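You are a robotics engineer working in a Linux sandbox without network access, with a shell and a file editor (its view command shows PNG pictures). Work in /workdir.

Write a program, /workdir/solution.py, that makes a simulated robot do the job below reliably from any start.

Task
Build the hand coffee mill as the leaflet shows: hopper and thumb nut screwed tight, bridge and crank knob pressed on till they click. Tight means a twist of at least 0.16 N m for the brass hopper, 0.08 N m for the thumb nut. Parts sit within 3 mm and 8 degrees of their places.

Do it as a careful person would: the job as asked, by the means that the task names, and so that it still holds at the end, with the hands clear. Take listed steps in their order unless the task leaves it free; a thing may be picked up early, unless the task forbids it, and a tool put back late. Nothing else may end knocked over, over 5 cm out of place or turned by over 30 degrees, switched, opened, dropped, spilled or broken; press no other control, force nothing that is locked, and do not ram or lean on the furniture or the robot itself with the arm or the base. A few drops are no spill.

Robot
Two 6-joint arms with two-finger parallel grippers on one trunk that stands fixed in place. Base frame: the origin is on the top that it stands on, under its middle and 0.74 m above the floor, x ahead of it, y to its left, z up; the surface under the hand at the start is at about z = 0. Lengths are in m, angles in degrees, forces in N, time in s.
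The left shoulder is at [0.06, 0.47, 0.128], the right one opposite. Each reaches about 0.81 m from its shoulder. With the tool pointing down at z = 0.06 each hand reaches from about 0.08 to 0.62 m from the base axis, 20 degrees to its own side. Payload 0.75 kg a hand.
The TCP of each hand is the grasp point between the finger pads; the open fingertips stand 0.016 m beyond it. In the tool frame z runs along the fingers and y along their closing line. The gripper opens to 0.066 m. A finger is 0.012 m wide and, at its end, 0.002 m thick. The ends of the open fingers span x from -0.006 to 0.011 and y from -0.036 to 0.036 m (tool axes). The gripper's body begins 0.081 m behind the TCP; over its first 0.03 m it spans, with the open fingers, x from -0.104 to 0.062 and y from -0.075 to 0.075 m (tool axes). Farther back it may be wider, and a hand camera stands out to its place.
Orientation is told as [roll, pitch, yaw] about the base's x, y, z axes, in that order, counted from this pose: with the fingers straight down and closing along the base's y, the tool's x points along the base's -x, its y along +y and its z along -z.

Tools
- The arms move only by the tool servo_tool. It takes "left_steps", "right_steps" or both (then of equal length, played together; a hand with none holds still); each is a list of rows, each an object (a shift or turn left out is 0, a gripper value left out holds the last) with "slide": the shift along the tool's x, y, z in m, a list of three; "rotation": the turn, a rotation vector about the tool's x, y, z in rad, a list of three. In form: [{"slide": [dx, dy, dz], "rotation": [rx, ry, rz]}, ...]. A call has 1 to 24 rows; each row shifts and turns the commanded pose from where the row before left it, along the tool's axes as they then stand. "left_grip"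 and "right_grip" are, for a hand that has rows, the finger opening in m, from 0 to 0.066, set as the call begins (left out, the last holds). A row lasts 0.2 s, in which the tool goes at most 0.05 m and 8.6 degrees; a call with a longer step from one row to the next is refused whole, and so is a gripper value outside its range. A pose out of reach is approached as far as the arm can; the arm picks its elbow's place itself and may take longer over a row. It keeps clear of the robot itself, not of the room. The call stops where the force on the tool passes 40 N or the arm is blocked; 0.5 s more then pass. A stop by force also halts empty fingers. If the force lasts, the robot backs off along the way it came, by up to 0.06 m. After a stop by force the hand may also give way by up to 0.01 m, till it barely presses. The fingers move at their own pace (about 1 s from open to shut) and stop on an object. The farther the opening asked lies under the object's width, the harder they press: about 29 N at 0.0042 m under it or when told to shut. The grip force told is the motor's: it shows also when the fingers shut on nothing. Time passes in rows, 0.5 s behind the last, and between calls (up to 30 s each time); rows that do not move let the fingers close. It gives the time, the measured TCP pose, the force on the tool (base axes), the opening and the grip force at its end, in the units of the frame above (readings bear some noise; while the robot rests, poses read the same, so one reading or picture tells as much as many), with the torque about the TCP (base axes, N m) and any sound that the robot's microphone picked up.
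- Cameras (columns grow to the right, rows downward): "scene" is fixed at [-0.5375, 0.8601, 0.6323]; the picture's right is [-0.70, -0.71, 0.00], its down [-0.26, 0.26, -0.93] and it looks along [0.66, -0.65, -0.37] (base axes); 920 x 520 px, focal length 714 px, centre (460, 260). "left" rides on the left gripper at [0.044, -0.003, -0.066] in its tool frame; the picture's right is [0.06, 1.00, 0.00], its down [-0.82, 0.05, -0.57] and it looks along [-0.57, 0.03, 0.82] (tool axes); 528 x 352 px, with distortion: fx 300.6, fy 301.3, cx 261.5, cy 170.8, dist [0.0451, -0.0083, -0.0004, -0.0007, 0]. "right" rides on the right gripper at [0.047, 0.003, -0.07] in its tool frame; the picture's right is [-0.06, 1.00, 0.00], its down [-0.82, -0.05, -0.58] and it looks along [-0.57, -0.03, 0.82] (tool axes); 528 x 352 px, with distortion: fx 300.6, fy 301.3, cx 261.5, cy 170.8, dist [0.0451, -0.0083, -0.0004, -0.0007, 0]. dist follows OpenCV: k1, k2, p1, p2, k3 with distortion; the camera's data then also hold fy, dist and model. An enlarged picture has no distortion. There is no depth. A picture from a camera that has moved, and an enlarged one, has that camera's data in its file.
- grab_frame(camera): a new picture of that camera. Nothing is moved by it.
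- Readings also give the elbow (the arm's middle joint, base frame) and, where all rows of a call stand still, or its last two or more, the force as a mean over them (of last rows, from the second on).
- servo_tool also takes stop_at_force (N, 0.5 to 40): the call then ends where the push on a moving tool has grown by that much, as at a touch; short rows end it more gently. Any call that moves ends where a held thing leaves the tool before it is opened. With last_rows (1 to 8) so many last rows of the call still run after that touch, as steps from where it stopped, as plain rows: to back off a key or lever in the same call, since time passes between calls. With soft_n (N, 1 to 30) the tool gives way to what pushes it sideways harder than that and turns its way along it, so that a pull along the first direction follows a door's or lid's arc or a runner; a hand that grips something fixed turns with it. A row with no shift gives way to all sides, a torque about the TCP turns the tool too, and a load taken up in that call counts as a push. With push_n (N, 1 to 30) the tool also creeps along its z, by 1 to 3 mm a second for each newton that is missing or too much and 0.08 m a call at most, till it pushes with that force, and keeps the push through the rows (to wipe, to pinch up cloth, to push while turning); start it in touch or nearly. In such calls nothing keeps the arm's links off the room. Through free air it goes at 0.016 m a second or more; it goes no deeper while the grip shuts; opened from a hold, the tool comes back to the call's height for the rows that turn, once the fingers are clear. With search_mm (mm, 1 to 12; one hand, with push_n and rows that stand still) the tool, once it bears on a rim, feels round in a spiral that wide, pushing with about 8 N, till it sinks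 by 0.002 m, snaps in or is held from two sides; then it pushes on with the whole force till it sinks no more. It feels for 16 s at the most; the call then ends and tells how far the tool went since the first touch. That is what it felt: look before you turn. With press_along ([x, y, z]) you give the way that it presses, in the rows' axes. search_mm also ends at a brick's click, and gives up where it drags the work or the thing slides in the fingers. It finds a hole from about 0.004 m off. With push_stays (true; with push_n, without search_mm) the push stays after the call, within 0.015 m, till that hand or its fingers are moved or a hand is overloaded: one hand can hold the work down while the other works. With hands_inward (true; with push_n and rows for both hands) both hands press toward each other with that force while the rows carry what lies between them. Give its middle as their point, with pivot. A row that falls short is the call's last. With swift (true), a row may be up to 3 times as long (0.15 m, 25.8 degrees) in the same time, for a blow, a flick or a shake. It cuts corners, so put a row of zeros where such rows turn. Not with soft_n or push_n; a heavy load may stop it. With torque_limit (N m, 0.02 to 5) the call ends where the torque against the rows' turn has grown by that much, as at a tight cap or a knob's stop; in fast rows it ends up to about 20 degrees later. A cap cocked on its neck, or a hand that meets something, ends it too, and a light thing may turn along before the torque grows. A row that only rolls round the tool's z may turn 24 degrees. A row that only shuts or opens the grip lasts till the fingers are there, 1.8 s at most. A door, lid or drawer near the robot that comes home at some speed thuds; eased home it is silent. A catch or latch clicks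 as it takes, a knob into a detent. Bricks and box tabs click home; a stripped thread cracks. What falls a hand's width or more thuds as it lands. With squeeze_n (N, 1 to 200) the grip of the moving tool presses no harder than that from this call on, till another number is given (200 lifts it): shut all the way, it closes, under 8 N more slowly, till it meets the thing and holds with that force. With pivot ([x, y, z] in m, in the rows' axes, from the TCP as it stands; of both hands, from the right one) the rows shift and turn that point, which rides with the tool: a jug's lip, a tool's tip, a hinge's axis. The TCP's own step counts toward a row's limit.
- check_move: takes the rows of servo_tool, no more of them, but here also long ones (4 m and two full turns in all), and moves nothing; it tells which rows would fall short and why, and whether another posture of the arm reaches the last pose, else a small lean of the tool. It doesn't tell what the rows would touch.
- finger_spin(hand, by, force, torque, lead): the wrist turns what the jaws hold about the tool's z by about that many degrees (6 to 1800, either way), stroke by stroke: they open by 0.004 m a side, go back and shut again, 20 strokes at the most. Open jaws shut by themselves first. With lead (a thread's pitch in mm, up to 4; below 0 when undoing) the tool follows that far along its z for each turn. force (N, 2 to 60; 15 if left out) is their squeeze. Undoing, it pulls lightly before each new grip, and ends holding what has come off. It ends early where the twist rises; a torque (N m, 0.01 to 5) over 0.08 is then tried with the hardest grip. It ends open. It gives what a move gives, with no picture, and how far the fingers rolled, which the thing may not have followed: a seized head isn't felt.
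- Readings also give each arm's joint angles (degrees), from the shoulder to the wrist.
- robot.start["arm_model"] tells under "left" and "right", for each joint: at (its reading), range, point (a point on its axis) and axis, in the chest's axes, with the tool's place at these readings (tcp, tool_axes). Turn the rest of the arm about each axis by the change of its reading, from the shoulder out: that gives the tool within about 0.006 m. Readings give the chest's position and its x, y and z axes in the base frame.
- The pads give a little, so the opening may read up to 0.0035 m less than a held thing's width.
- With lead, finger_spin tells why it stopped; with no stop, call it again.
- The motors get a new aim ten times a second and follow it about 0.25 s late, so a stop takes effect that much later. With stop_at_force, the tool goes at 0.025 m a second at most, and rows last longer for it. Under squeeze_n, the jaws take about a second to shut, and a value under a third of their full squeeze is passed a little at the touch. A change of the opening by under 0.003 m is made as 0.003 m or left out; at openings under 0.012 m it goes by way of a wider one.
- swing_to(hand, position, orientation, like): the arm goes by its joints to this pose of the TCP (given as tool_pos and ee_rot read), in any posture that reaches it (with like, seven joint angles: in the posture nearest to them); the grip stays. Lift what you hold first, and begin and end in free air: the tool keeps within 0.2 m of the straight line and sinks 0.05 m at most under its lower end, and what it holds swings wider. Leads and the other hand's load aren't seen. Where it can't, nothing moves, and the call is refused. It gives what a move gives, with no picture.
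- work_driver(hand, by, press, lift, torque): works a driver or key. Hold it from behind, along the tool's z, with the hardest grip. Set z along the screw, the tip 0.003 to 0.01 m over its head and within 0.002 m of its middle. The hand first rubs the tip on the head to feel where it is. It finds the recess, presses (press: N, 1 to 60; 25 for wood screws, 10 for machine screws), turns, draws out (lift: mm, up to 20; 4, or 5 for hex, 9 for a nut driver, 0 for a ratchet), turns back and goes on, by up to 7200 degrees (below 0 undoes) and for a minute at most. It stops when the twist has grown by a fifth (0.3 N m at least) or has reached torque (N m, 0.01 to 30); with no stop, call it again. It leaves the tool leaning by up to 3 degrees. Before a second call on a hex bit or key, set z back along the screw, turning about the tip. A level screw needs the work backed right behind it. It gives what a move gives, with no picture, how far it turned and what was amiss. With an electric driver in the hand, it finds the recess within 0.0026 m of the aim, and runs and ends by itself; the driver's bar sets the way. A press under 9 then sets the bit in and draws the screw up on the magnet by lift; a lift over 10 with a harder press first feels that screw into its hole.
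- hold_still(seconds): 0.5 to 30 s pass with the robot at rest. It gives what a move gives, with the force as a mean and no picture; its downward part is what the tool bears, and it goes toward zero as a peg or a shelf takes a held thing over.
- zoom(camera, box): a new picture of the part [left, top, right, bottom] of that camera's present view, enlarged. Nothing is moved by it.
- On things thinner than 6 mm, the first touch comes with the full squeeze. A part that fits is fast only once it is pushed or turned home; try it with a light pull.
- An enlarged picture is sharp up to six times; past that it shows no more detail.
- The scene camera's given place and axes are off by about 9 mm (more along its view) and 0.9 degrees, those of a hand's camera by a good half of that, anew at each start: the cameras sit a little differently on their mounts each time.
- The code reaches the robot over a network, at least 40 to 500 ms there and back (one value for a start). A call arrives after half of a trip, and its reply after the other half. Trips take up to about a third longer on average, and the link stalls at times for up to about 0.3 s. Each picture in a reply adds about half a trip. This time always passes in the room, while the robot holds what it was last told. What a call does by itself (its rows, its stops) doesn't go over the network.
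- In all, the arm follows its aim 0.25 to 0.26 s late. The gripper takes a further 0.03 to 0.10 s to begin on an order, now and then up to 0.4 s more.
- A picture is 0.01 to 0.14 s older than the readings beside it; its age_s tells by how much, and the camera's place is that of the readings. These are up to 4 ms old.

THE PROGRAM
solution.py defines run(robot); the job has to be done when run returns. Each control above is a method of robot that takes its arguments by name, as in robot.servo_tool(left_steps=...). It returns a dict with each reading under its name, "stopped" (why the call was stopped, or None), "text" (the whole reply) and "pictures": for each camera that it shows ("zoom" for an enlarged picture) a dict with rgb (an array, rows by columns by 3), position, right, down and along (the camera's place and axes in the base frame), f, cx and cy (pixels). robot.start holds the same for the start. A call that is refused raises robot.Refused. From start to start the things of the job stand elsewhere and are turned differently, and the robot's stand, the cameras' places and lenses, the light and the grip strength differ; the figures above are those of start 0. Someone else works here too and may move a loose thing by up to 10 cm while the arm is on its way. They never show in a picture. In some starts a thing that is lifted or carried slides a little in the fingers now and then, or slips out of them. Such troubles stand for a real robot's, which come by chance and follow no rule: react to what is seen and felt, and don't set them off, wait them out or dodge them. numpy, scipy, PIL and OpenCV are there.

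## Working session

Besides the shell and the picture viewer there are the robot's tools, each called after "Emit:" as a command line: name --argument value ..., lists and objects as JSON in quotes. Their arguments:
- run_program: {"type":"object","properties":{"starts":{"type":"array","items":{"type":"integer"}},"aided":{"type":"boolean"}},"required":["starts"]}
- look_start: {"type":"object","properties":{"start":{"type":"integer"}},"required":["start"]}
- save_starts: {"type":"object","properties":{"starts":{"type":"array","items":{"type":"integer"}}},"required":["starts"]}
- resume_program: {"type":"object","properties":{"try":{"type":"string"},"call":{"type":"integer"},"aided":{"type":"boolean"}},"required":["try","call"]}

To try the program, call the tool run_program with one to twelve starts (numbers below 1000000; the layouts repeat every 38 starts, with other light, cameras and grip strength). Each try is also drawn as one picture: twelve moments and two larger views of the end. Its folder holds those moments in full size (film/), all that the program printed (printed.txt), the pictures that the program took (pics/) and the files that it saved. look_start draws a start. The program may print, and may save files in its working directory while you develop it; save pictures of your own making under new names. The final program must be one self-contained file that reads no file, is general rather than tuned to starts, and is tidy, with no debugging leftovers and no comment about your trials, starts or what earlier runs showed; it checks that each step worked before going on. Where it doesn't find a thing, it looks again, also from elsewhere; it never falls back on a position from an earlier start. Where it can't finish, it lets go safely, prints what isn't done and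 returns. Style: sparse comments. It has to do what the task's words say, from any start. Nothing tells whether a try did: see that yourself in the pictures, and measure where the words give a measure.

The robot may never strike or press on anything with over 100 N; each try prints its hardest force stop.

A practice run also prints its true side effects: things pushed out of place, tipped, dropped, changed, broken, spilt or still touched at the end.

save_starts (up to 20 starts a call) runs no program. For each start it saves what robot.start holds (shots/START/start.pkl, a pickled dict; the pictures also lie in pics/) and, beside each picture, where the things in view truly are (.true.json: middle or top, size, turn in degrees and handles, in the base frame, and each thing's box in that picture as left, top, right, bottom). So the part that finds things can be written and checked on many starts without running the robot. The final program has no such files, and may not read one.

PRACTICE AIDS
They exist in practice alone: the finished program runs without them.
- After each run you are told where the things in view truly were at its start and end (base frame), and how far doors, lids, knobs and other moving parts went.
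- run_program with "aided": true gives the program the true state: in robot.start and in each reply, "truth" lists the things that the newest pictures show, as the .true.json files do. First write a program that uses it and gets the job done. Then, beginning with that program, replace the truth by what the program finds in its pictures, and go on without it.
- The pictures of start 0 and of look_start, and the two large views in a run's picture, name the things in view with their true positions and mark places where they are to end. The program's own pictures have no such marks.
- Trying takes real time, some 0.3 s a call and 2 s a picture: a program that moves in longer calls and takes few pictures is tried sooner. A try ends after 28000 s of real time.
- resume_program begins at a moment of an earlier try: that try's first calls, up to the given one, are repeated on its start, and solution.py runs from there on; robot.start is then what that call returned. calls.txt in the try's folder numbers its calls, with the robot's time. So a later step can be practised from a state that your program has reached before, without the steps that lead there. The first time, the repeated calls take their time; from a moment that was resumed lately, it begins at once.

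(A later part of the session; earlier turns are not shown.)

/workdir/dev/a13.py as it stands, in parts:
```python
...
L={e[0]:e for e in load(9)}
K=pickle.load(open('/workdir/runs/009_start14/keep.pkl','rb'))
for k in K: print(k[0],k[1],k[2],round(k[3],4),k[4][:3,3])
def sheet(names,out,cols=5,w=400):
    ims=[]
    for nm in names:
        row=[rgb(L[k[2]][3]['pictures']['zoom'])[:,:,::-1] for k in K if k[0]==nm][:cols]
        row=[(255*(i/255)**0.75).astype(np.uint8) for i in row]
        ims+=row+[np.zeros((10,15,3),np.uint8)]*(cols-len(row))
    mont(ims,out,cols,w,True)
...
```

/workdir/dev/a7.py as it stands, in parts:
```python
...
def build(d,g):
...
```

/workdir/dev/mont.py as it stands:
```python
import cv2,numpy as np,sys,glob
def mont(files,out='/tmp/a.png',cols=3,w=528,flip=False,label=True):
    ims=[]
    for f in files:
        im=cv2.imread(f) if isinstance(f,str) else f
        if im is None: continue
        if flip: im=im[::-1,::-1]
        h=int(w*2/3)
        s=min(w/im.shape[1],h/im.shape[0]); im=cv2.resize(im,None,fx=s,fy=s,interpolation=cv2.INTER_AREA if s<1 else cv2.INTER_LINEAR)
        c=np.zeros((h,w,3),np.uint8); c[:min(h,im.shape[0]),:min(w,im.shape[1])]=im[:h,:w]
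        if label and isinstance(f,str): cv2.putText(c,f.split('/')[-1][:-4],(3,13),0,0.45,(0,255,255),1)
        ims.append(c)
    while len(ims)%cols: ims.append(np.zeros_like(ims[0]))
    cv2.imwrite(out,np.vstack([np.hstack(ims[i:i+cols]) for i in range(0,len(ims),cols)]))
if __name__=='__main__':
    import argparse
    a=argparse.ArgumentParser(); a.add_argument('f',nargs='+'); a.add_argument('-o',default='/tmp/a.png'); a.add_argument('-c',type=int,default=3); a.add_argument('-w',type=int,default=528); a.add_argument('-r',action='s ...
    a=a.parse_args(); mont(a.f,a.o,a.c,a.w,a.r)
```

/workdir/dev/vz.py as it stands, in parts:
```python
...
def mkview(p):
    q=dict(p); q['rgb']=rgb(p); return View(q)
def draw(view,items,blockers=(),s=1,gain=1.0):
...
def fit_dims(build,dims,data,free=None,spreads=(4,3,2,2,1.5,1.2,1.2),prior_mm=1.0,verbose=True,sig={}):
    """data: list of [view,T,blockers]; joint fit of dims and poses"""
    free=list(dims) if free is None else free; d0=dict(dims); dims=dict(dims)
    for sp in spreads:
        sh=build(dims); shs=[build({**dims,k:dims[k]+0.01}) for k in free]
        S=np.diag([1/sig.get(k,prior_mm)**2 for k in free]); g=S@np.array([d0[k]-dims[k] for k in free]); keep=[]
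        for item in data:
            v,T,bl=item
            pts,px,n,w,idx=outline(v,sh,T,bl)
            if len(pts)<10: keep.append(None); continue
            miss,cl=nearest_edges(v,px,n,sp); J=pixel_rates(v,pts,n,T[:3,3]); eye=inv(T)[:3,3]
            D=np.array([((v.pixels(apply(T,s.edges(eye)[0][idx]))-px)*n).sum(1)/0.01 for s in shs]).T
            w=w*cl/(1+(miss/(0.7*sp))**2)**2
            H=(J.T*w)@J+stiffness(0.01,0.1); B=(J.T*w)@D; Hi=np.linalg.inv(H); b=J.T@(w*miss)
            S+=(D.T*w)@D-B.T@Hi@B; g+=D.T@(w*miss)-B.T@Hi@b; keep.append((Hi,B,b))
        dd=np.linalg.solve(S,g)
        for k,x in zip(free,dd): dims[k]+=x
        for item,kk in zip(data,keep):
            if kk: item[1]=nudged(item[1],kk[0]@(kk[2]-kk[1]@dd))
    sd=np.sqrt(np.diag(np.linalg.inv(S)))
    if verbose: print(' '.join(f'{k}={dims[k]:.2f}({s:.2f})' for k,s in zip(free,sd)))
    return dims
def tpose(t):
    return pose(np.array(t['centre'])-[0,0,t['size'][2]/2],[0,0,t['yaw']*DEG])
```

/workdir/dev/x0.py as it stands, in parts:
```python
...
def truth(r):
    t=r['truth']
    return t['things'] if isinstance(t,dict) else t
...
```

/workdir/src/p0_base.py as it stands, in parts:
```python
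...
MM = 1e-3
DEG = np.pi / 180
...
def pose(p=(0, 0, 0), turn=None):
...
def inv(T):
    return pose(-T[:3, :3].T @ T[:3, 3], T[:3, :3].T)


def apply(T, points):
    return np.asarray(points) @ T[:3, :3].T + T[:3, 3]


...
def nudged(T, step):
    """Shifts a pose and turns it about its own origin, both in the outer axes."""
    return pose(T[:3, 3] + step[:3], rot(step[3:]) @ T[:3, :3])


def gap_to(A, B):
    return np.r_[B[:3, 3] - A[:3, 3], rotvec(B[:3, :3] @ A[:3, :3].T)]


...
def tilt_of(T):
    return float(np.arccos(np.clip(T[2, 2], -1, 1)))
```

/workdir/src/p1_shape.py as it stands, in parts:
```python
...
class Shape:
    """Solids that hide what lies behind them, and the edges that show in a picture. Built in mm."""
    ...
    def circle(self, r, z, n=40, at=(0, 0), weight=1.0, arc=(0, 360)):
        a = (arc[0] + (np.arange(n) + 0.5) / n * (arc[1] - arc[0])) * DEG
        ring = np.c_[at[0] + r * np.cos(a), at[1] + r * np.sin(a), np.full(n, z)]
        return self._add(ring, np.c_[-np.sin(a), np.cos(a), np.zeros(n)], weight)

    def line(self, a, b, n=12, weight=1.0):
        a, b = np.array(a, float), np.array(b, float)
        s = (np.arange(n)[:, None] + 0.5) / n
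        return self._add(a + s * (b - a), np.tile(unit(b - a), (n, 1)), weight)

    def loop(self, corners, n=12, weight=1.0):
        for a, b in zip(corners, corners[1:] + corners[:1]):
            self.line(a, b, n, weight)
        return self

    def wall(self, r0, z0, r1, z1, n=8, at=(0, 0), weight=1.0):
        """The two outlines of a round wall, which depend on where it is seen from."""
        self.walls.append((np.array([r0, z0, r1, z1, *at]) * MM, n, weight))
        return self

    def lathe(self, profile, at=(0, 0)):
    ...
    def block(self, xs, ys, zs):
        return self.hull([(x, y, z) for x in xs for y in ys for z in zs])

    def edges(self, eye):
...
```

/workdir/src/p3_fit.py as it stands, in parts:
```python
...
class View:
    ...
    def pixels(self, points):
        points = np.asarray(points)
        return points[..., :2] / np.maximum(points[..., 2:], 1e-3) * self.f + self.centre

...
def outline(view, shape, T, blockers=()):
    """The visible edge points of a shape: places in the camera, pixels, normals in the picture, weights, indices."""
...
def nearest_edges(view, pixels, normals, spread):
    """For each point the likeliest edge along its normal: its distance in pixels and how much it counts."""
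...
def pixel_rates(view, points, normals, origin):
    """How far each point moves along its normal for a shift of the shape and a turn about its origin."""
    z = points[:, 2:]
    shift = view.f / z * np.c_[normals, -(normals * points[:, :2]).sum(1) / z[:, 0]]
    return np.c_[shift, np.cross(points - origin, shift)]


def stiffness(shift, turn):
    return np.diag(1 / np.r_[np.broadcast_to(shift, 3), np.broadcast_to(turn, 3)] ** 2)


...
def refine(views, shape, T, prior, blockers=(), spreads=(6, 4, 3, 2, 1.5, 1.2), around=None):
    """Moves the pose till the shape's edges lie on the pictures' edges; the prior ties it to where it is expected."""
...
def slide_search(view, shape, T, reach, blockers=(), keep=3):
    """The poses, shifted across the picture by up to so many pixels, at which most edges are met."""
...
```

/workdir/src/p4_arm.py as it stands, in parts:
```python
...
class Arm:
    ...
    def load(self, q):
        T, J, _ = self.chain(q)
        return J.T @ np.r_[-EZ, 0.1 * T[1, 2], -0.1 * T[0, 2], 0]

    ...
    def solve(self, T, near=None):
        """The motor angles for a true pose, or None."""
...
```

View /tmp/a.png

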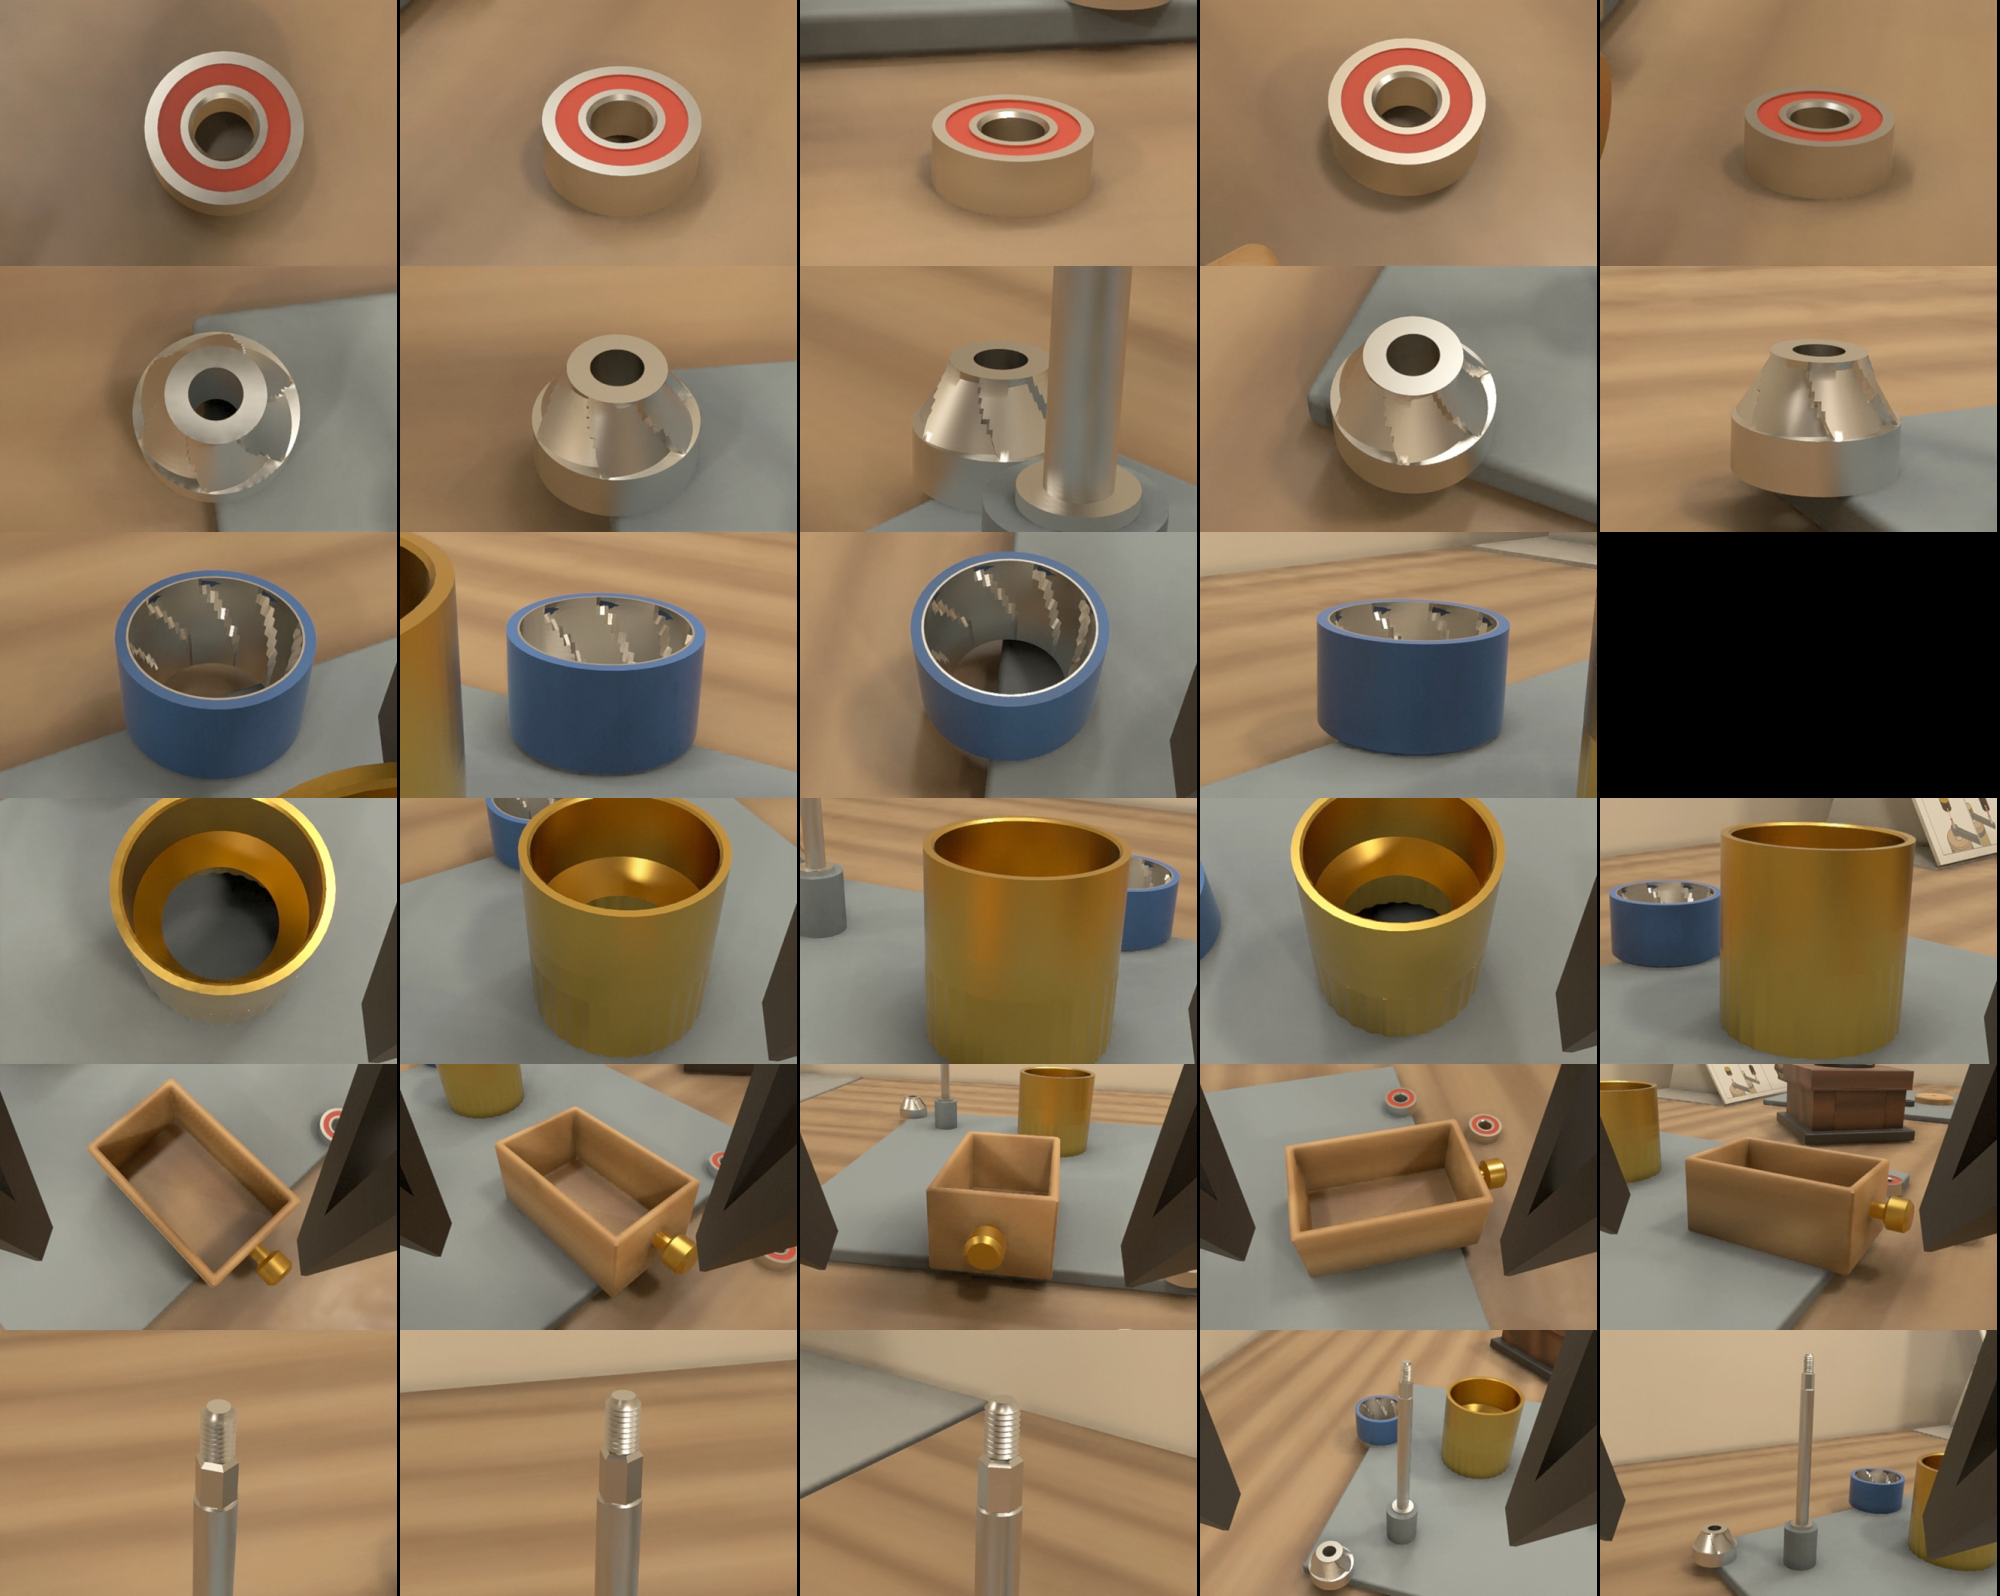

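View /tmp/b.png

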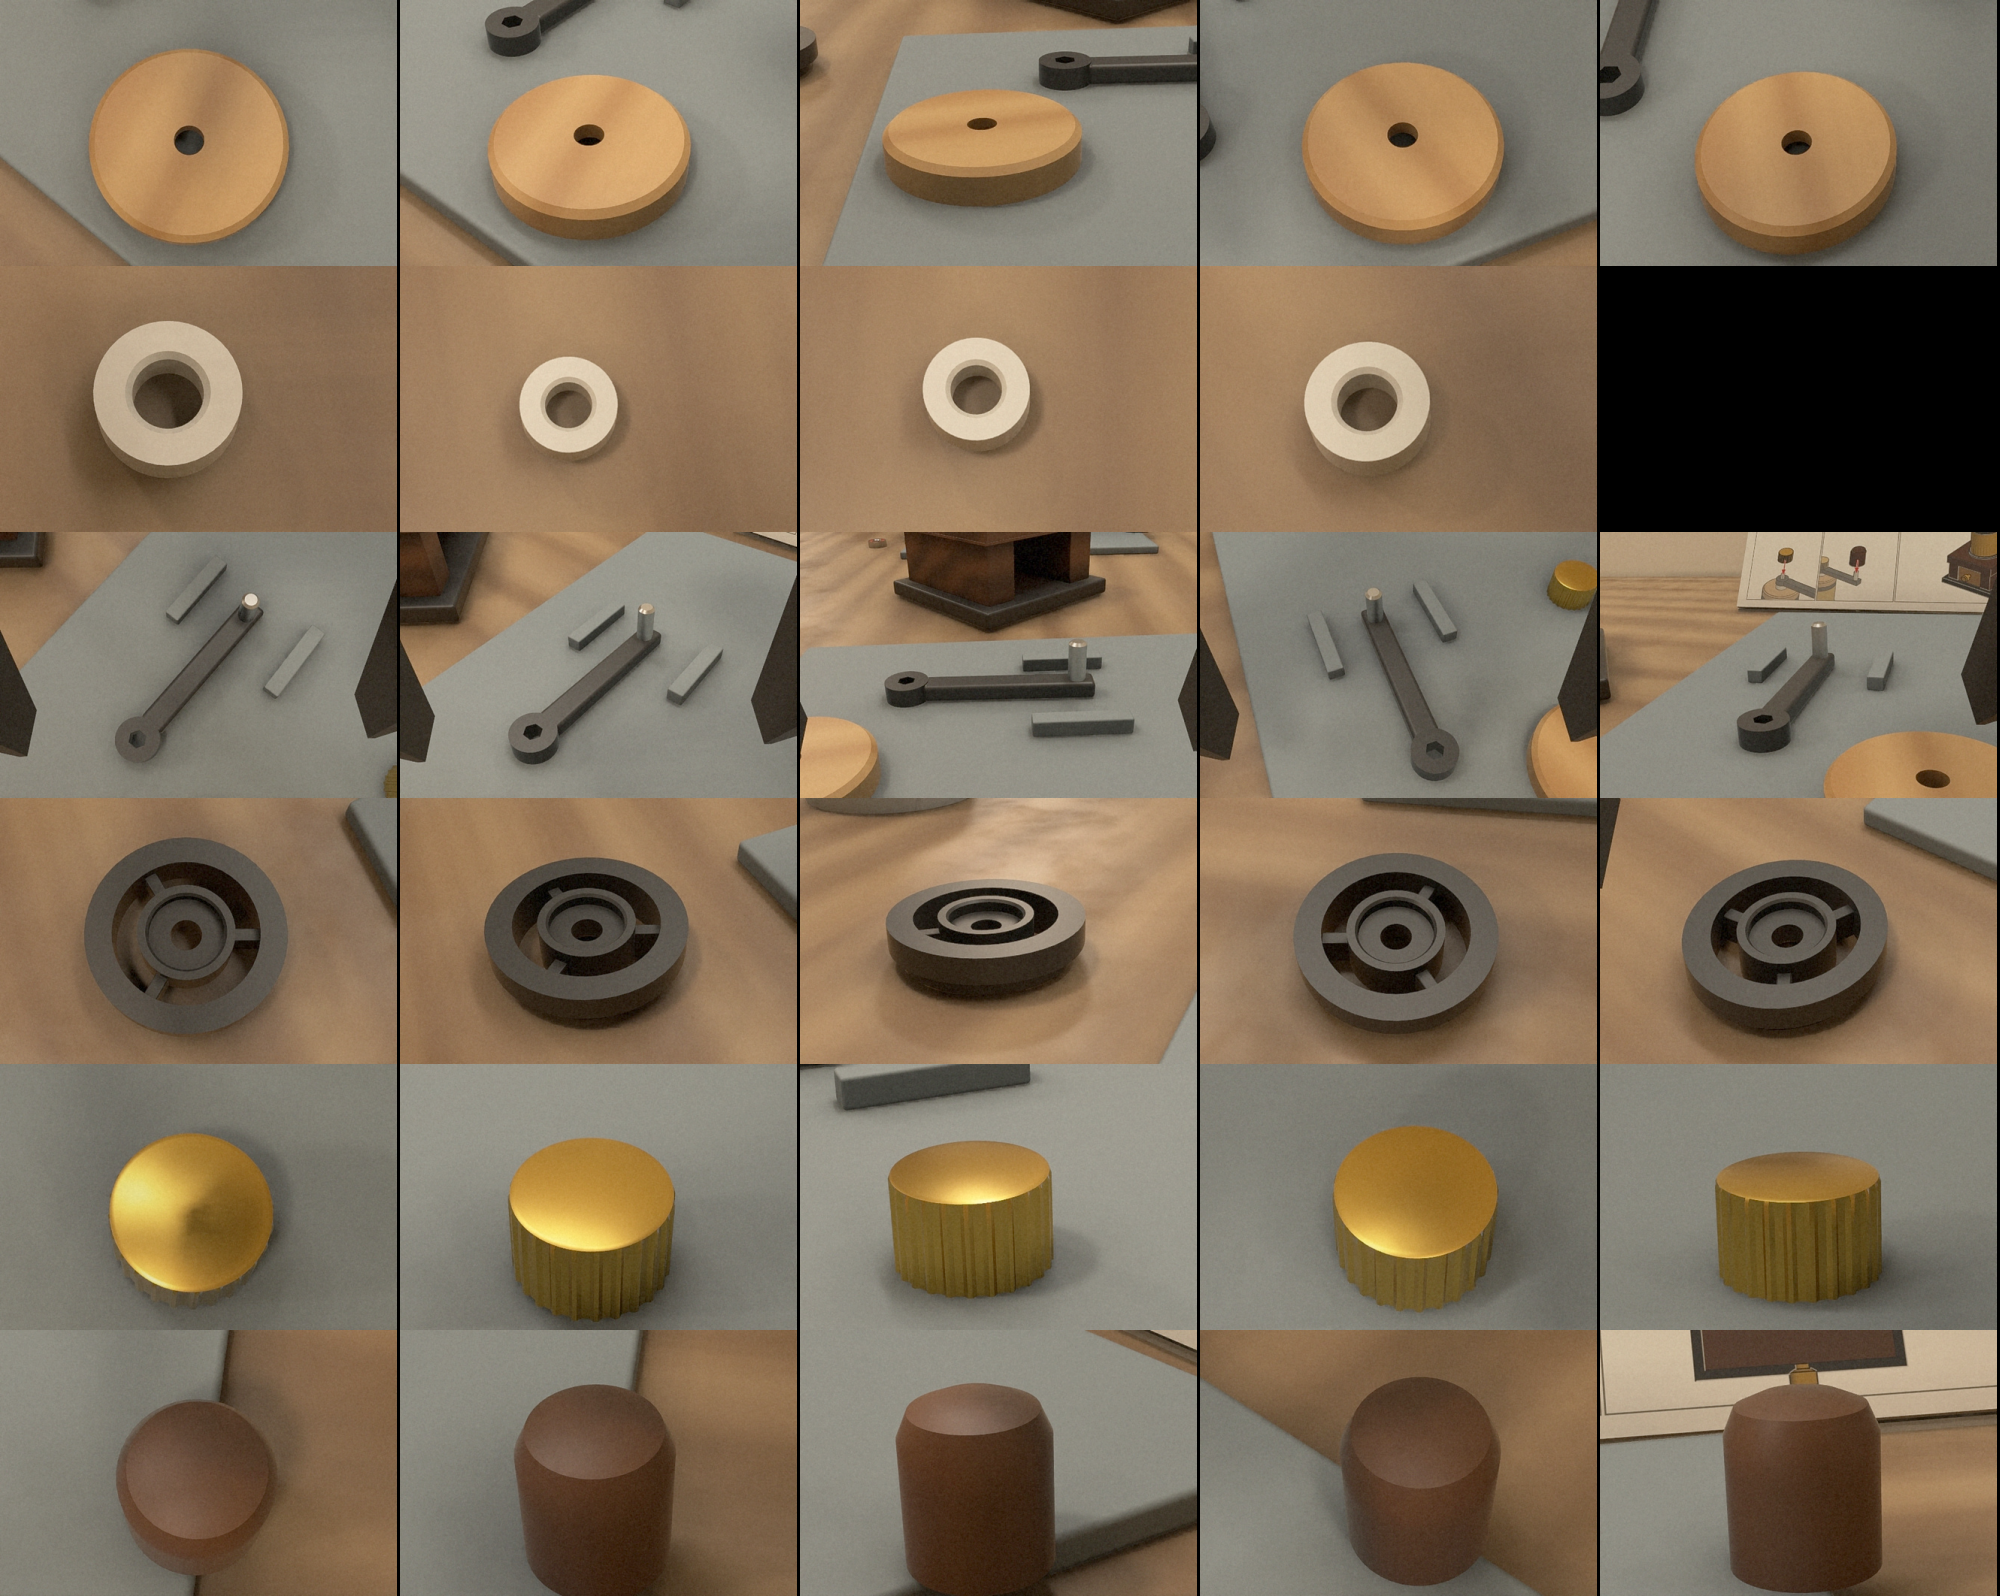

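```bash
cd /workdir; python3 - <<'EOF'
import json,glob,collections,numpy as np
S=collections.defaultdict(list)
for f in glob.glob('shots/*/pics/*.true.json'):
    d=json.load(open(f)); d=d['things'] if isinstance(d,dict) else d
    for t in d: S[t['name']].append(t['size'])
for k,v in S.items():
    v=np.array(v); print(k,np.median(v,0),v.min(0),v.max(0))
d=json.load(open('shots/14/pics/000_scene.true.json')); print(json.dumps(d)[:1500])
EOF
```

```text
mill case [0.124 0.124 0.09 ] [0.124 0.124 0.09 ] [0.124 0.124 0.09 ]
grounds drawer [0.056 0.109 0.04 ] [0.056 0.109 0.04 ] [0.056 0.109 0.04 ]
ball bearing [0.022 0.021 0.008] [0.022 0.021 0.008] [0.022 0.021 0.008]
spindle [0.014 0.014 0.129] [0.014 0.014 0.129] [0.014 0.014 0.129]
cone burr [0.028 0.027 0.02 ] [0.028 0.027 0.02 ] [0.028 0.027 0.02 ]
ring burr [0.046 0.046 0.026] [0.046 0.046 0.026] [0.046 0.046 0.026]
hopper lid [0.06  0.06  0.011] [0.06  0.06  0.011] [0.06  0.06  0.011]
spacer [0.018 0.017 0.008] [0.018 0.017 0.008] [0.018 0.017 0.008]
crank [0.095 0.021 0.026] [0.095 0.021 0.026] [0.095 0.021 0.026]
brass hopper [0.06  0.06  0.062] [0.06  0.06  0.062] [0.06  0.06  0.062]
bearing bridge [0.06  0.06  0.014] [0.06  0.06  0.014] [0.06  0.06  0.014]
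thumb nut [0.024 0.024 0.015] [0.024 0.024 0.015] [0.024 0.024 0.015]
crank knob [0.028 0.028 0.032] [0.028 0.028 0.032] [0.028 0.028 0.032]
crank board [0.26  0.28  0.016] [0.26  0.28  0.016] [0.26  0.28  0.016]
burr board [0.26  0.28  0.034] [0.26  0.28  0.034] [0.26  0.28  0.034]
mill leaflet [0.42  0.193 0.265] [0.42  0.193 0.265] [0.42  0.193 0.265]
{"time_s": 0.0, "things": [{"name": "mill case", "centre": [0.332, -0.009, 0.045], "size": [0.124, 0.124, 0.09], "yaw": 43.0, "tilt": 0, "foot_top_z": [0.0, 0.09], "box": [416, 194, 497, 280]}, {"name": "grounds drawer", "centre": [0.245, 0.271, 0.029], "size": [0.056, 0.109, 0.04], "yaw": -90.0, "tilt": 0, "foot_top_z": [0.009, 0.049], "box": [309, 261, 341, 317]}, {"name": "ball bearing", "centre": [0.173, 0.213, 0.004], "size": [0.022, 0.021, 0.008], "yaw": 102.0, "tilt": 0, "foot_top_z": [0.0, 0.008], "box": [352, 319, 363, 330]}, {"name": "ball bearing", "centre": [0.225, 0.183, 0.013], "size": [0.022, 0.021, 0.008], "yaw": -171.0, "tilt": 0, "foot_top_z": [0.009, 0.017], "box": [364, 292, 375, 303]}, {"name": "spindle", "centre": [0.445, 0.348, 0.074], "size": [0.014, 0.014, 0.129], "yaw": -90.0, "tilt": 0, "foot_top_z": [0.01, 0.139], "box": [270, 183, 287, 205]}, {"name": "cone burr", "centre": [0.479, 0.391, 0.019], "size": [0.028, 0.027, 0.02], "yaw": 158.0, "tilt": 0, "foot_top_z": [0.009, 0.029], "box": [259, 186, 273, 199]}, {"name": "ring burr", "centre": [0.496, 0.234, 0.022], "size": [0.046, 0.046, 0.026], "yaw": 116.0, "tilt": 0, "foot_top_z": [0.009, 0.035], "box": [326, 164, 346, 188]}, {"name": "hopper lid", "centre": [0.27, -0.262, 0.015], "size": [0.06, 0.06, 0.011], "yaw": 105.0, "tilt": 0, "foot_top_z": [0.009, 0.02], "box": [565, 242, 594, 270]}, {"name": "spacer", "centre": [0.081, -0.3, 0.004],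 "size": [0.018, 0.017, 0.008], "yaw": -41.0, "tilt": 0,
```

```bash
cd /workdir/dev; cat > shapes0.py <<'EOF'
from vz import *
def ring(s,prof,n=40,skip=(),walls=True):
    s.lathe(prof)
    for k,(r,z) in enumerate(prof):
        if r>0 and k not in skip: s.circle(r,z,n)
    return s
def bearing(d):
    s=ring(Shape(),[(d['r'],0),(d['r'],d['h']),(d['ri']+d['c'],d['h']),(d['ri'],d['h']-d['c']),(d['ri'],0)],skip=(4,))
    return s.circle(d['ra'],d['h'],40).circle(d['rb'],d['h'],40).wall(d['r'],0,d['r'],d['h'])
def cone(d):
    s=ring(Shape(),[(d['r'],0),(d['r'],d['h1']),(d['r1'],d['h1']),(d['r2'],d['h']),(d['ri'],d['h']),(d['ri'],0)],skip=(2,5))
    return s.wall(d['r'],0,d['r'],d['h1']).wall(d['r1'],d['h1'],d['r2'],d['h'])
def burr(d):
    s=ring(Shape(),[(d['r'],0),(d['r'],d['h']),(d['ri'],d['h']),(d['rb'],0)])
    return s.wall(d['r'],0,d['r'],d['h'])
def hopper(d):
    s=ring(Shape(),[(d['r'],0),(d['r'],d['h']),(d['ri'],d['h']),(d['ri'],d['z1']),(d['rf'],d['z2']),(d['rb'],d['z2']-1),(d['rb'],0)],skip=(5,6))
    return s.wall(d['r'],0,d['r'],d['h'],16)
def lid(d):
    s=ring(Shape(),[(d['r'],0),(d['r'],d['h1']),(d['r1'],d['h']),(d['ri'],d['h']),(d['ri'],d['z']),(26,d['z']),(26,0)],skip=(5,6))
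    return s.wall(d['r'],0,d['r'],d['h1'])
def spacer(d):
    s=ring(Shape(),[(d['r'],0),(d['r'],d['h']),(d['ri']+d['c'],d['h']),(d['ri'],d['h']-d['c']),(d['ri'],0.5)])
    return s.wall(d['r'],0,d['r'],d['h'])
def nut(d):
    s=ring(Shape(),[(0,0),(d['r'],0),(d['r'],d['h1']),(0,d['h1']+1)])
    return s.wall(d['r'],0,d['r'],d['h1'],16)
def knob(d):
    s=ring(Shape(),[(0,0),(d['r0'],0),(d['r'],d['h0']),(d['r'],d['h1']),(d['r2'],d['h2']),(0,32)],skip=(3,))
    return s.wall(d['r'],d['h0'],d['r'],d['h1'],16).wall(d['r'],d['h1'],d['r2'],d['h2'],5)
def bridge(d):
    s=ring(Shape(),[(d['rs'],0),(d['rs'],d['z1']),(d['r'],d['z1']),(d['r'],d['h']),(d['ri'],d['h']),(d['ri'],0)],skip=(1,))
    ring(s,[(d['rh'],d['zh0']),(d['rh'],d['hh']),(d['rq']+d['c'],d['hh']),(d['rq'],d['hh']-d['c']),(d['rq'],d['zq']),(d['ro'],d['zq']),(d['ro'],d['zh0'])],skip=(6,))
    return s.wall(d['r'],d['z1'],d['r'],d['h']).wall(d['rs'],0,d['rs'],d['z1'])
def hexagon(a,z,ph=0): return [(a/np.cos(np.pi/6)*np.cos(ph+k*np.pi/3),a/np.cos(np.pi/6)*np.sin(ph+k*np.pi/3),z) for k in range(6)]
def crank(d):
    s=Shape(); h=d['h']; w=d['w']; e=d['e']; L=d['L']
    s.lathe([(4,0),(d['r'],0),(d['r'],h),(4,h)]).circle(d['r'],h,36,arc=(30,330)).circle(d['r'],0,36,arc=(30,330)).wall(d['r'],0,d['r'],h,4)
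    s.loop(hexagon(d['a'],h,d['ph']*DEG),3)
    s.block((9,e),(-w,w),(0,d['ha']))
    for y in(-w,w):
        for z in (0,d['ha']): s.line((11,y,z),(e,y,z),16)
    for z in (0,d['ha']): s.line((e,-w,z),(e,w,z),5)
    s.lathe([(0,h),(d['rp'],h),(d['rp'],d['hp']-1),(d['rt'],d['hp']),(0,d['hp'])],(L,0)).circle(d['rt'],d['hp'],12,(L,0)).circle(d['rp'],d['ha'],12,(L,0)).wall(d['rp'],h,d['rp'],d['hp']-1,10,(L,0))
    return s
def drawer(d):
    s=Shape(); w,l,h,t=d['w'],d['l'],d['h'],d['t']
    s.block((-w,-w+t),(-l,l),(0,h)).block((w-t,w),(-l,l),(0,h)).block((-w,w),(-l,-l+t),(0,h)).block((-w,w),(l-t,l),(0,h)).block((-w,w),(-l,l),(0,d['f']))
    R=lambda w,l,z:[(-w,-l,z),(w,-l,z),(w,l,z),(-w,l,z)]
    s.loop(R(w,l,h),14).loop(R(w,l,0),14).loop(R(w-t,l-t,h),14).loop(R(w-t,l-t,d['f']),10)
    for x,y,_ in R(w,l,0): s.line((x,y,0),(x,y,h),8)
    return s
def spindle(d):
    s=Shape(); H=129
    prof=[(0,0),(4,0),(4,d['z0']),(7,d['z0']),(d['rc'],d['z1']),(d['r'],d['z1']),(d['r'],d['z2']),(3.3,d['z2']+.01),(3.3,d['z3']),(d['rt'],d['z3']+.01),(d['rt'],H-d['c']),(d['r0'],H),(0,H)]
    s.lathe(prof).wall(d['r'],d['z1'],d['r'],d['z2']-20,16).wall(d['r'],d['z2']-20,d['r'],d['z2'],16).wall(d['rt'],d['z3'],d['rt'],H-d['c'],10).wall(d['rt'],H-d['c'],d['r0'],H,3).circle(d['r0'],H,12).circle(d['r'],d['z2'],16).circle(d['rc'],d['z1'],20).circle(d['r'],d['z1'],20)
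    s.lathe([(0,-1),(d['rh'],-1),(d['rh'],d['z0']),(0,d['z0'])]).circle(d['rh'],-1,20).circle(d['rh'],d['z0'],20).wall(d['rh'],-1,d['rh'],d['z0'])
    s.loop(hexagon(d['a'],d['z3'],d['ph']*DEG),3)
    for x,y,_ in hexagon(d['a'],0,d['ph']*DEG): s.line((x,y,d['z2']+.5),(x,y,d['z3']),6)
    return s
M={'ball bearing':(bearing,dict(r=11,h=7,ri=4.2,c=0.7,ra=9.4,rb=5.9)),
'cone burr':(cone,dict(r=14,h1=8,r1=12.5,r2=7.8,h=20,ri=4.2)),
'ring burr':(burr,dict(r=23,h=26,ri=20.5,rb=16)),
'brass hopper':(hopper,dict(r=30,h=62,ri=27,z1=32,rf=19,z2=20,rb=26)),
'hopper lid':(lid,dict(r=30,h1=9,r1=28,h=11,ri=4.3,z=5)),
'spacer':(spacer,dict(r=9,h=7.5,ri=4.3,c=0.8)),
'thumb nut':(nut,dict(r=12,h1=14)),
'crank knob':(knob,dict(r0=12.5,h0=2,r=14,h1=25,r2=11.7,h2=30)),
'bearing bridge':(bridge,dict(rs=26.5,z1=6,r=30,h=14,ri=22,rh=14,zh0=3,hh=14,rq=11.3,c=0.7,zq=10.5,ro=4.5)),
'crank':(crank,dict(r=10.5,h=7,ha=7,w=5,e=85,L=79,a=3.7,ph=0,rp=3.5,rt=2.6,hp=26)),
'grounds drawer':(drawer,dict(w=28,l=46,h=40,t=3.5,f=3)),
'spindle':(spindle,dict(z0=24,z1=26,rc=7,r=4,z2=111,z3=119,rt=3,c=1.5,r0=1.8,rh=10,a=3.5,ph=0))}
EOF
cat > a14.py <<'EOF'
from shapes0 import *
import pickle
LL=load(9); L={e[0]:e for e in LL}
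K=pickle.load(open('/workdir/runs/009_start14/keep.pkl','rb'))
TT={}
for t in truth(LL[0][3]): TT.setdefault(t['name'],t)
def fit_world(build,dims,data,W,spreads,sig={}):
    free=list(dims); d0=dict(dims); dims=dict(dims); nd=len(free)
    for sp in spreads:
        sh=build(dims); shs=[build({**dims,k:dims[k]+0.01}) for k in free]
        n=nd+6+6*len(data); H=np.zeros((n,n)); g=np.zeros(n)
        for i,k in enumerate(free):
            w=1/sig.get(k,10 if k=='ph' else 1.0)**2; H[i,i]+=w; g[i]+=w*(d0[k]-dims[k])
        H[nd:nd+6,nd:nd+6]+=stiffness(0.01,0.02)
        for i,item in enumerate(data):
            v,T,C=item; o=nd+6+6*i
            pts,px,nn,w,idx=outline(v,sh,T)
            miss,cl=nearest_edges(v,px,nn,sp); eye=inv(T)[:3,3]
            J=np.zeros((len(pts),n)); J[:,o:o+6]=pixel_rates(v,pts,nn,T[:3,3])
            J[:,:nd]=np.array([((v.pixels(apply(T,s.edges(eye)[0][idx]))-px)*nn).sum(1)/0.01 for s in shs]).T
            w=w*cl/(1+(miss/(0.7*sp))**2)**2/(0.4+0.3*sp)**2
            H+=(J.T*w)@J; g+=J.T@(w*miss)
            J=np.zeros((6,n)); J[:,o:o+6]=np.eye(6); Rb=C[:3,:3].T; J[:3,nd:nd+3]=-Rb; J[3:,nd+3:nd+6]=-Rb
            P=stiffness(0.8*MM,0.3*DEG); m=gap_to(T,inv(C)@W); P=P/(1+m@P@m/30); H+=J.T@P@J; g+=J.T@P@m
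        st=np.linalg.solve(H,g)
        for k,x in zip(free,st): dims[k]+=x
        W=nudged(W,st[nd:nd+6])
        for i,item in enumerate(data): item[1]=nudged(item[1],st[nd+6+6*i:nd+12+6*i])
    sd=np.sqrt(np.diag(np.linalg.inv(H)))
    print(' '.join(f'{k}={dims[k]:.2f}({s:.2f})' for k,s in zip(free,sd)),W[:3,3]/MM,tilt_of(W)/DEG)
    return dims
ims=[]
for nm in sys.argv[1:]:
    b,d=M[nm]; t=TT[nm]; W=tpose(t)
    if nm=='crank': W=W@pose((-0.037,0,0))
    if nm=='grounds drawer': W=W@pose((0,0.0085,0))
    data=[]
    for k in K:
        if k[0]!=nm: continue
        v=mkview(L[k[2]][3]['pictures']['zoom']); T=inv(k[4])@W
        fs=[refine([v],b(d),T1,stiffness(0.004,0.02),spreads=(8,6,5,4,3)) for sc,T1 in slide_search(v,b(d),T,70)]
        data.append([v,max(fs,key=lambda f:f.score).T,k[4]])
    print(nm,t['centre'],end=' '); d=fit_world(b,d,data,W,(6,6,5,5,4,4,3,3,2,2,1.5,1.5,1.2,1.2))
    row=[draw(v,[(b(d),T)],gain=1.4) for v,T,_ in data]; row=row[:1]+row[2:3]+row[-1:]
    ims+=row
mont(ims,'/tmp/a.png',3,528,True)
EOF
python3 a14.py 'ball bearing' 'cone burr' 'ring burr' 'brass hopper'
```

```text
ball bearing [0.173, 0.213, 0.004] r=11.08(0.04) h=8.02(0.04) ri=4.35(0.02) c=0.62(0.01) ra=9.27(0.04) rb=6.08(0.02) [169.73 211.98  -1.48] 0.0742333713326648
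cone burr [0.479, 0.391, 0.019] r=14.11(0.05) h1=9.12(0.05) r1=12.12(0.07) r2=8.08(0.03) h=20.23(0.08) ri=4.33(0.02) [476.92 388.52   7.51] 0.12149034639542533
ring burr [0.496, 0.234, 0.022] r=23.14(0.10) h=25.82(0.12) ri=20.05(0.08) rb=14.94(0.09) [493.69 231.05   7.39] 0.09697141628309087
brass hopper [0.403, 0.252, 0.04] r=30.22(0.10) h=61.71(0.23) ri=27.26(0.10) z1=32.83(0.23) rf=19.39(0.08) z2=21.16(0.24) rb=26.00(1.00) [403.91 243.75   7.13] 0.6428257765694741
```

View /tmp/a.png

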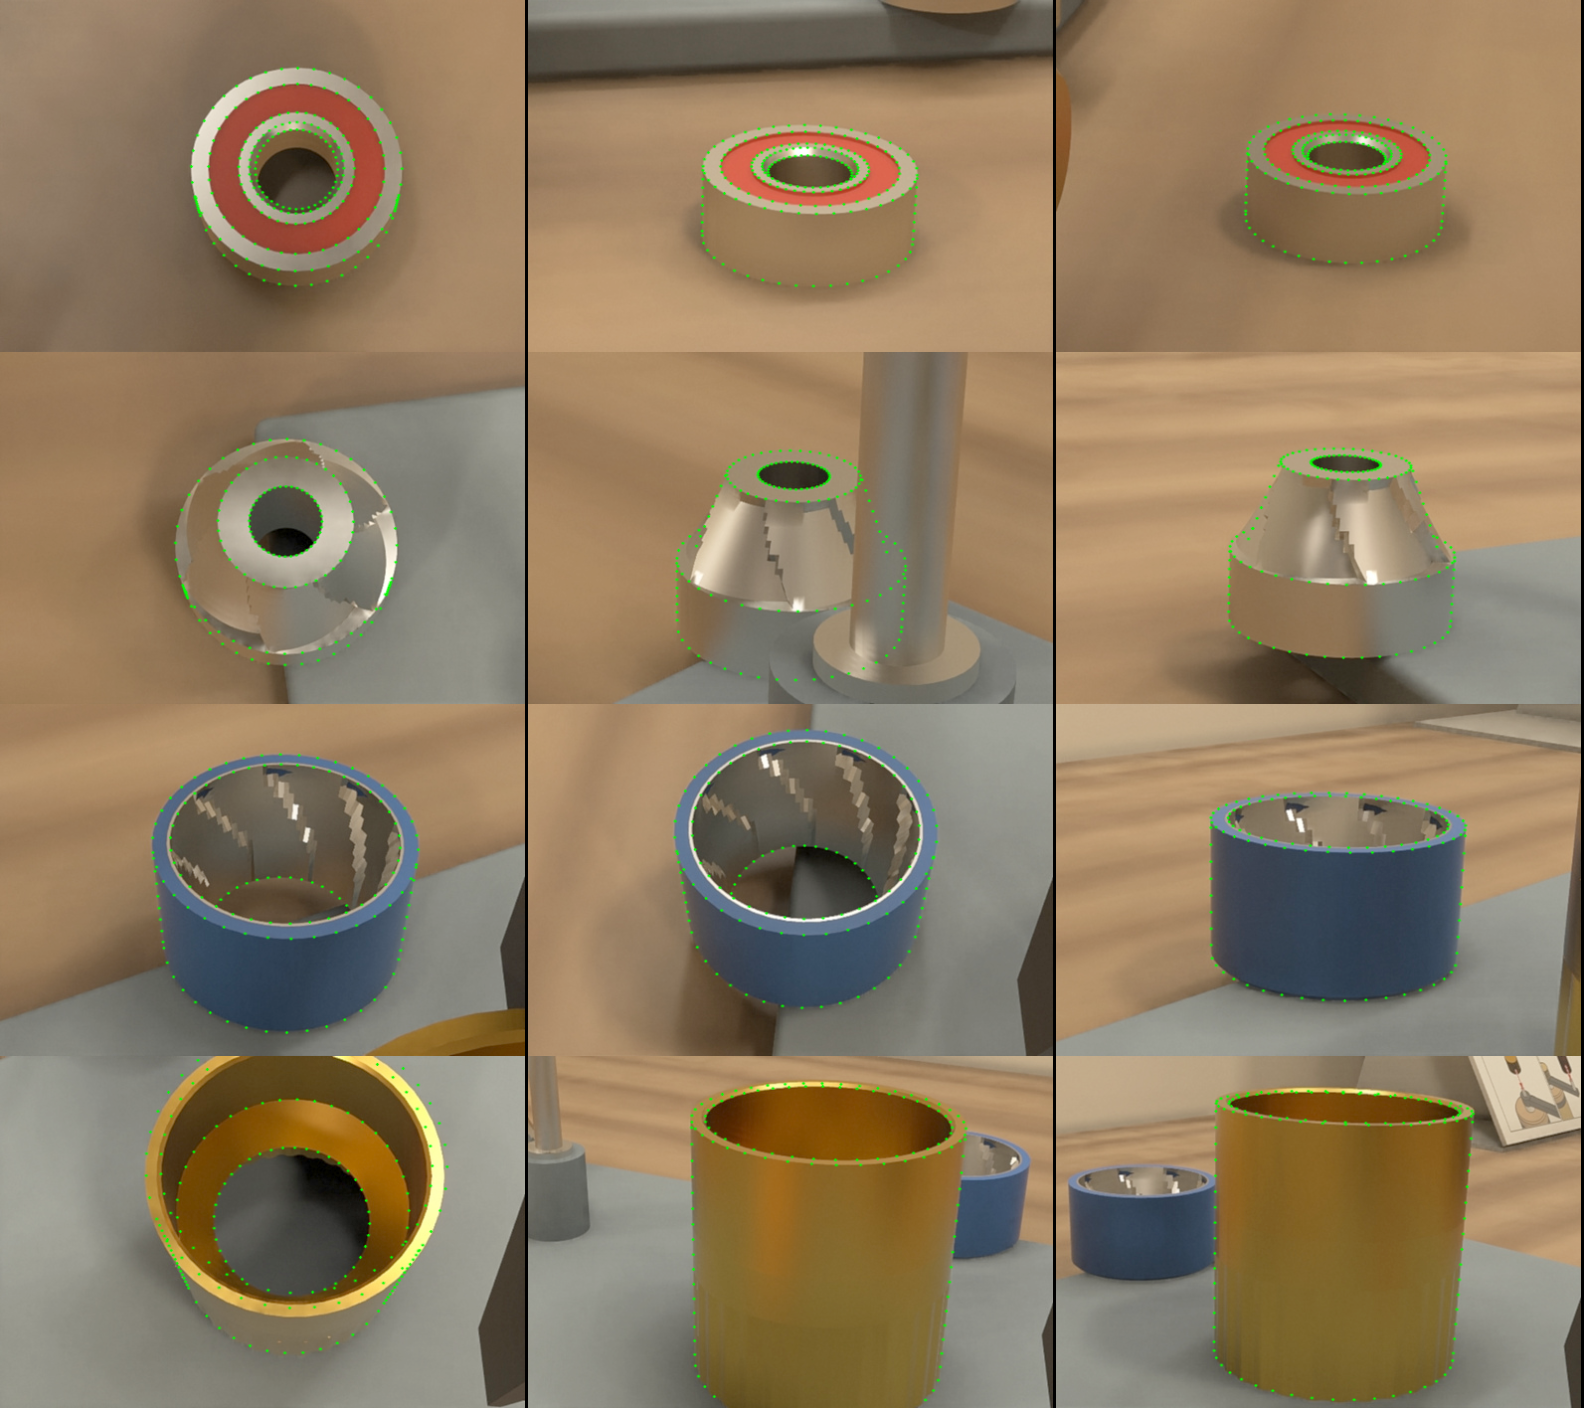

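```bash
cd /workdir/dev; python3 a14.py 'hopper lid' 'spacer' 'thumb nut' 'crank knob'; cp /tmp/a.png /tmp/b.png; python3 a14.py 'bearing bridge' crank 'grounds drawer' spindle
```

```text
hopper lid [0.27, -0.262, 0.015] r=30.03(0.10) h1=8.98(0.06) r1=28.05(0.10) h=11.08(0.06) ri=4.49(0.02) z=5.67(0.08) [ 266.46 -261.71    7.84] 0.11474002611637023
spacer [0.081, -0.3, 0.004] r=9.02(0.10) h=7.75(0.14) ri=4.35(0.05) c=0.82(0.01) [  78.53 -298.74   -0.16] 0.015661522981179447
thumb nut [0.363, -0.305, 0.017] r=11.97(0.05) h1=14.59(0.07) [ 359.29 -305.35    6.95] 0.7671906383833537
crank knob [0.42, -0.382, 0.025] r0=14.02(0.06) h0=-0.01(0.04) r=14.01(0.05) h1=25.00(0.15) r2=11.96(0.05) h2=30.07(0.12) [ 415.46 -382.41    7.28] 0.1396794267196909
bearing bridge [0.159, -0.158, 0.007] rs=25.73(0.14) z1=5.95(0.11) r=30.06(0.10) h=14.02(0.11) ri=21.95(0.08) rh=14.59(0.05) zh0=0.48(0.20) hh=14.03(0.11) rq=11.29(0.04) c=0.81(0.02) zq=10.04(0.10) ro=4.69(0.02) [ 155.83 -157.5    -1.71] 0.030564195187843354
crank [0.336, -0.197, 0.022] r=9.99(0.04) h=8.62(0.06) ha=7.94(0.09) w=5.24(0.04) e=86.03(0.32) L=78.38(0.27) a=3.53(0.03) ph=-25.76(1.66) rp=4.01(0.03) rt=2.79(0.06) hp=25.20(0.15) [ 293.77 -198.14    7.39] 0.24764423663366733
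grounds drawer [0.245, 0.271, 0.029] w=27.61(0.10) l=45.43(0.16) h=39.34(0.16) t=3.11(0.04) f=1.98(0.16) [251.74 268.96   8.3 ] 0.4931119997033305
spindle [0.445, 0.348, 0.074] z0=24.55(0.17) z1=26.73(0.15) rc=7.07(0.11) r=3.99(0.02) z2=110.67(0.09) z3=118.83(0.07) rt=2.95(0.02) c=1.58(0.11) r0=1.98(0.03) rh=10.53(0.07) a=3.68(0.02) ph=11.67(1.27) [442.63 345.5    8.46] 0.1274424209105059
```

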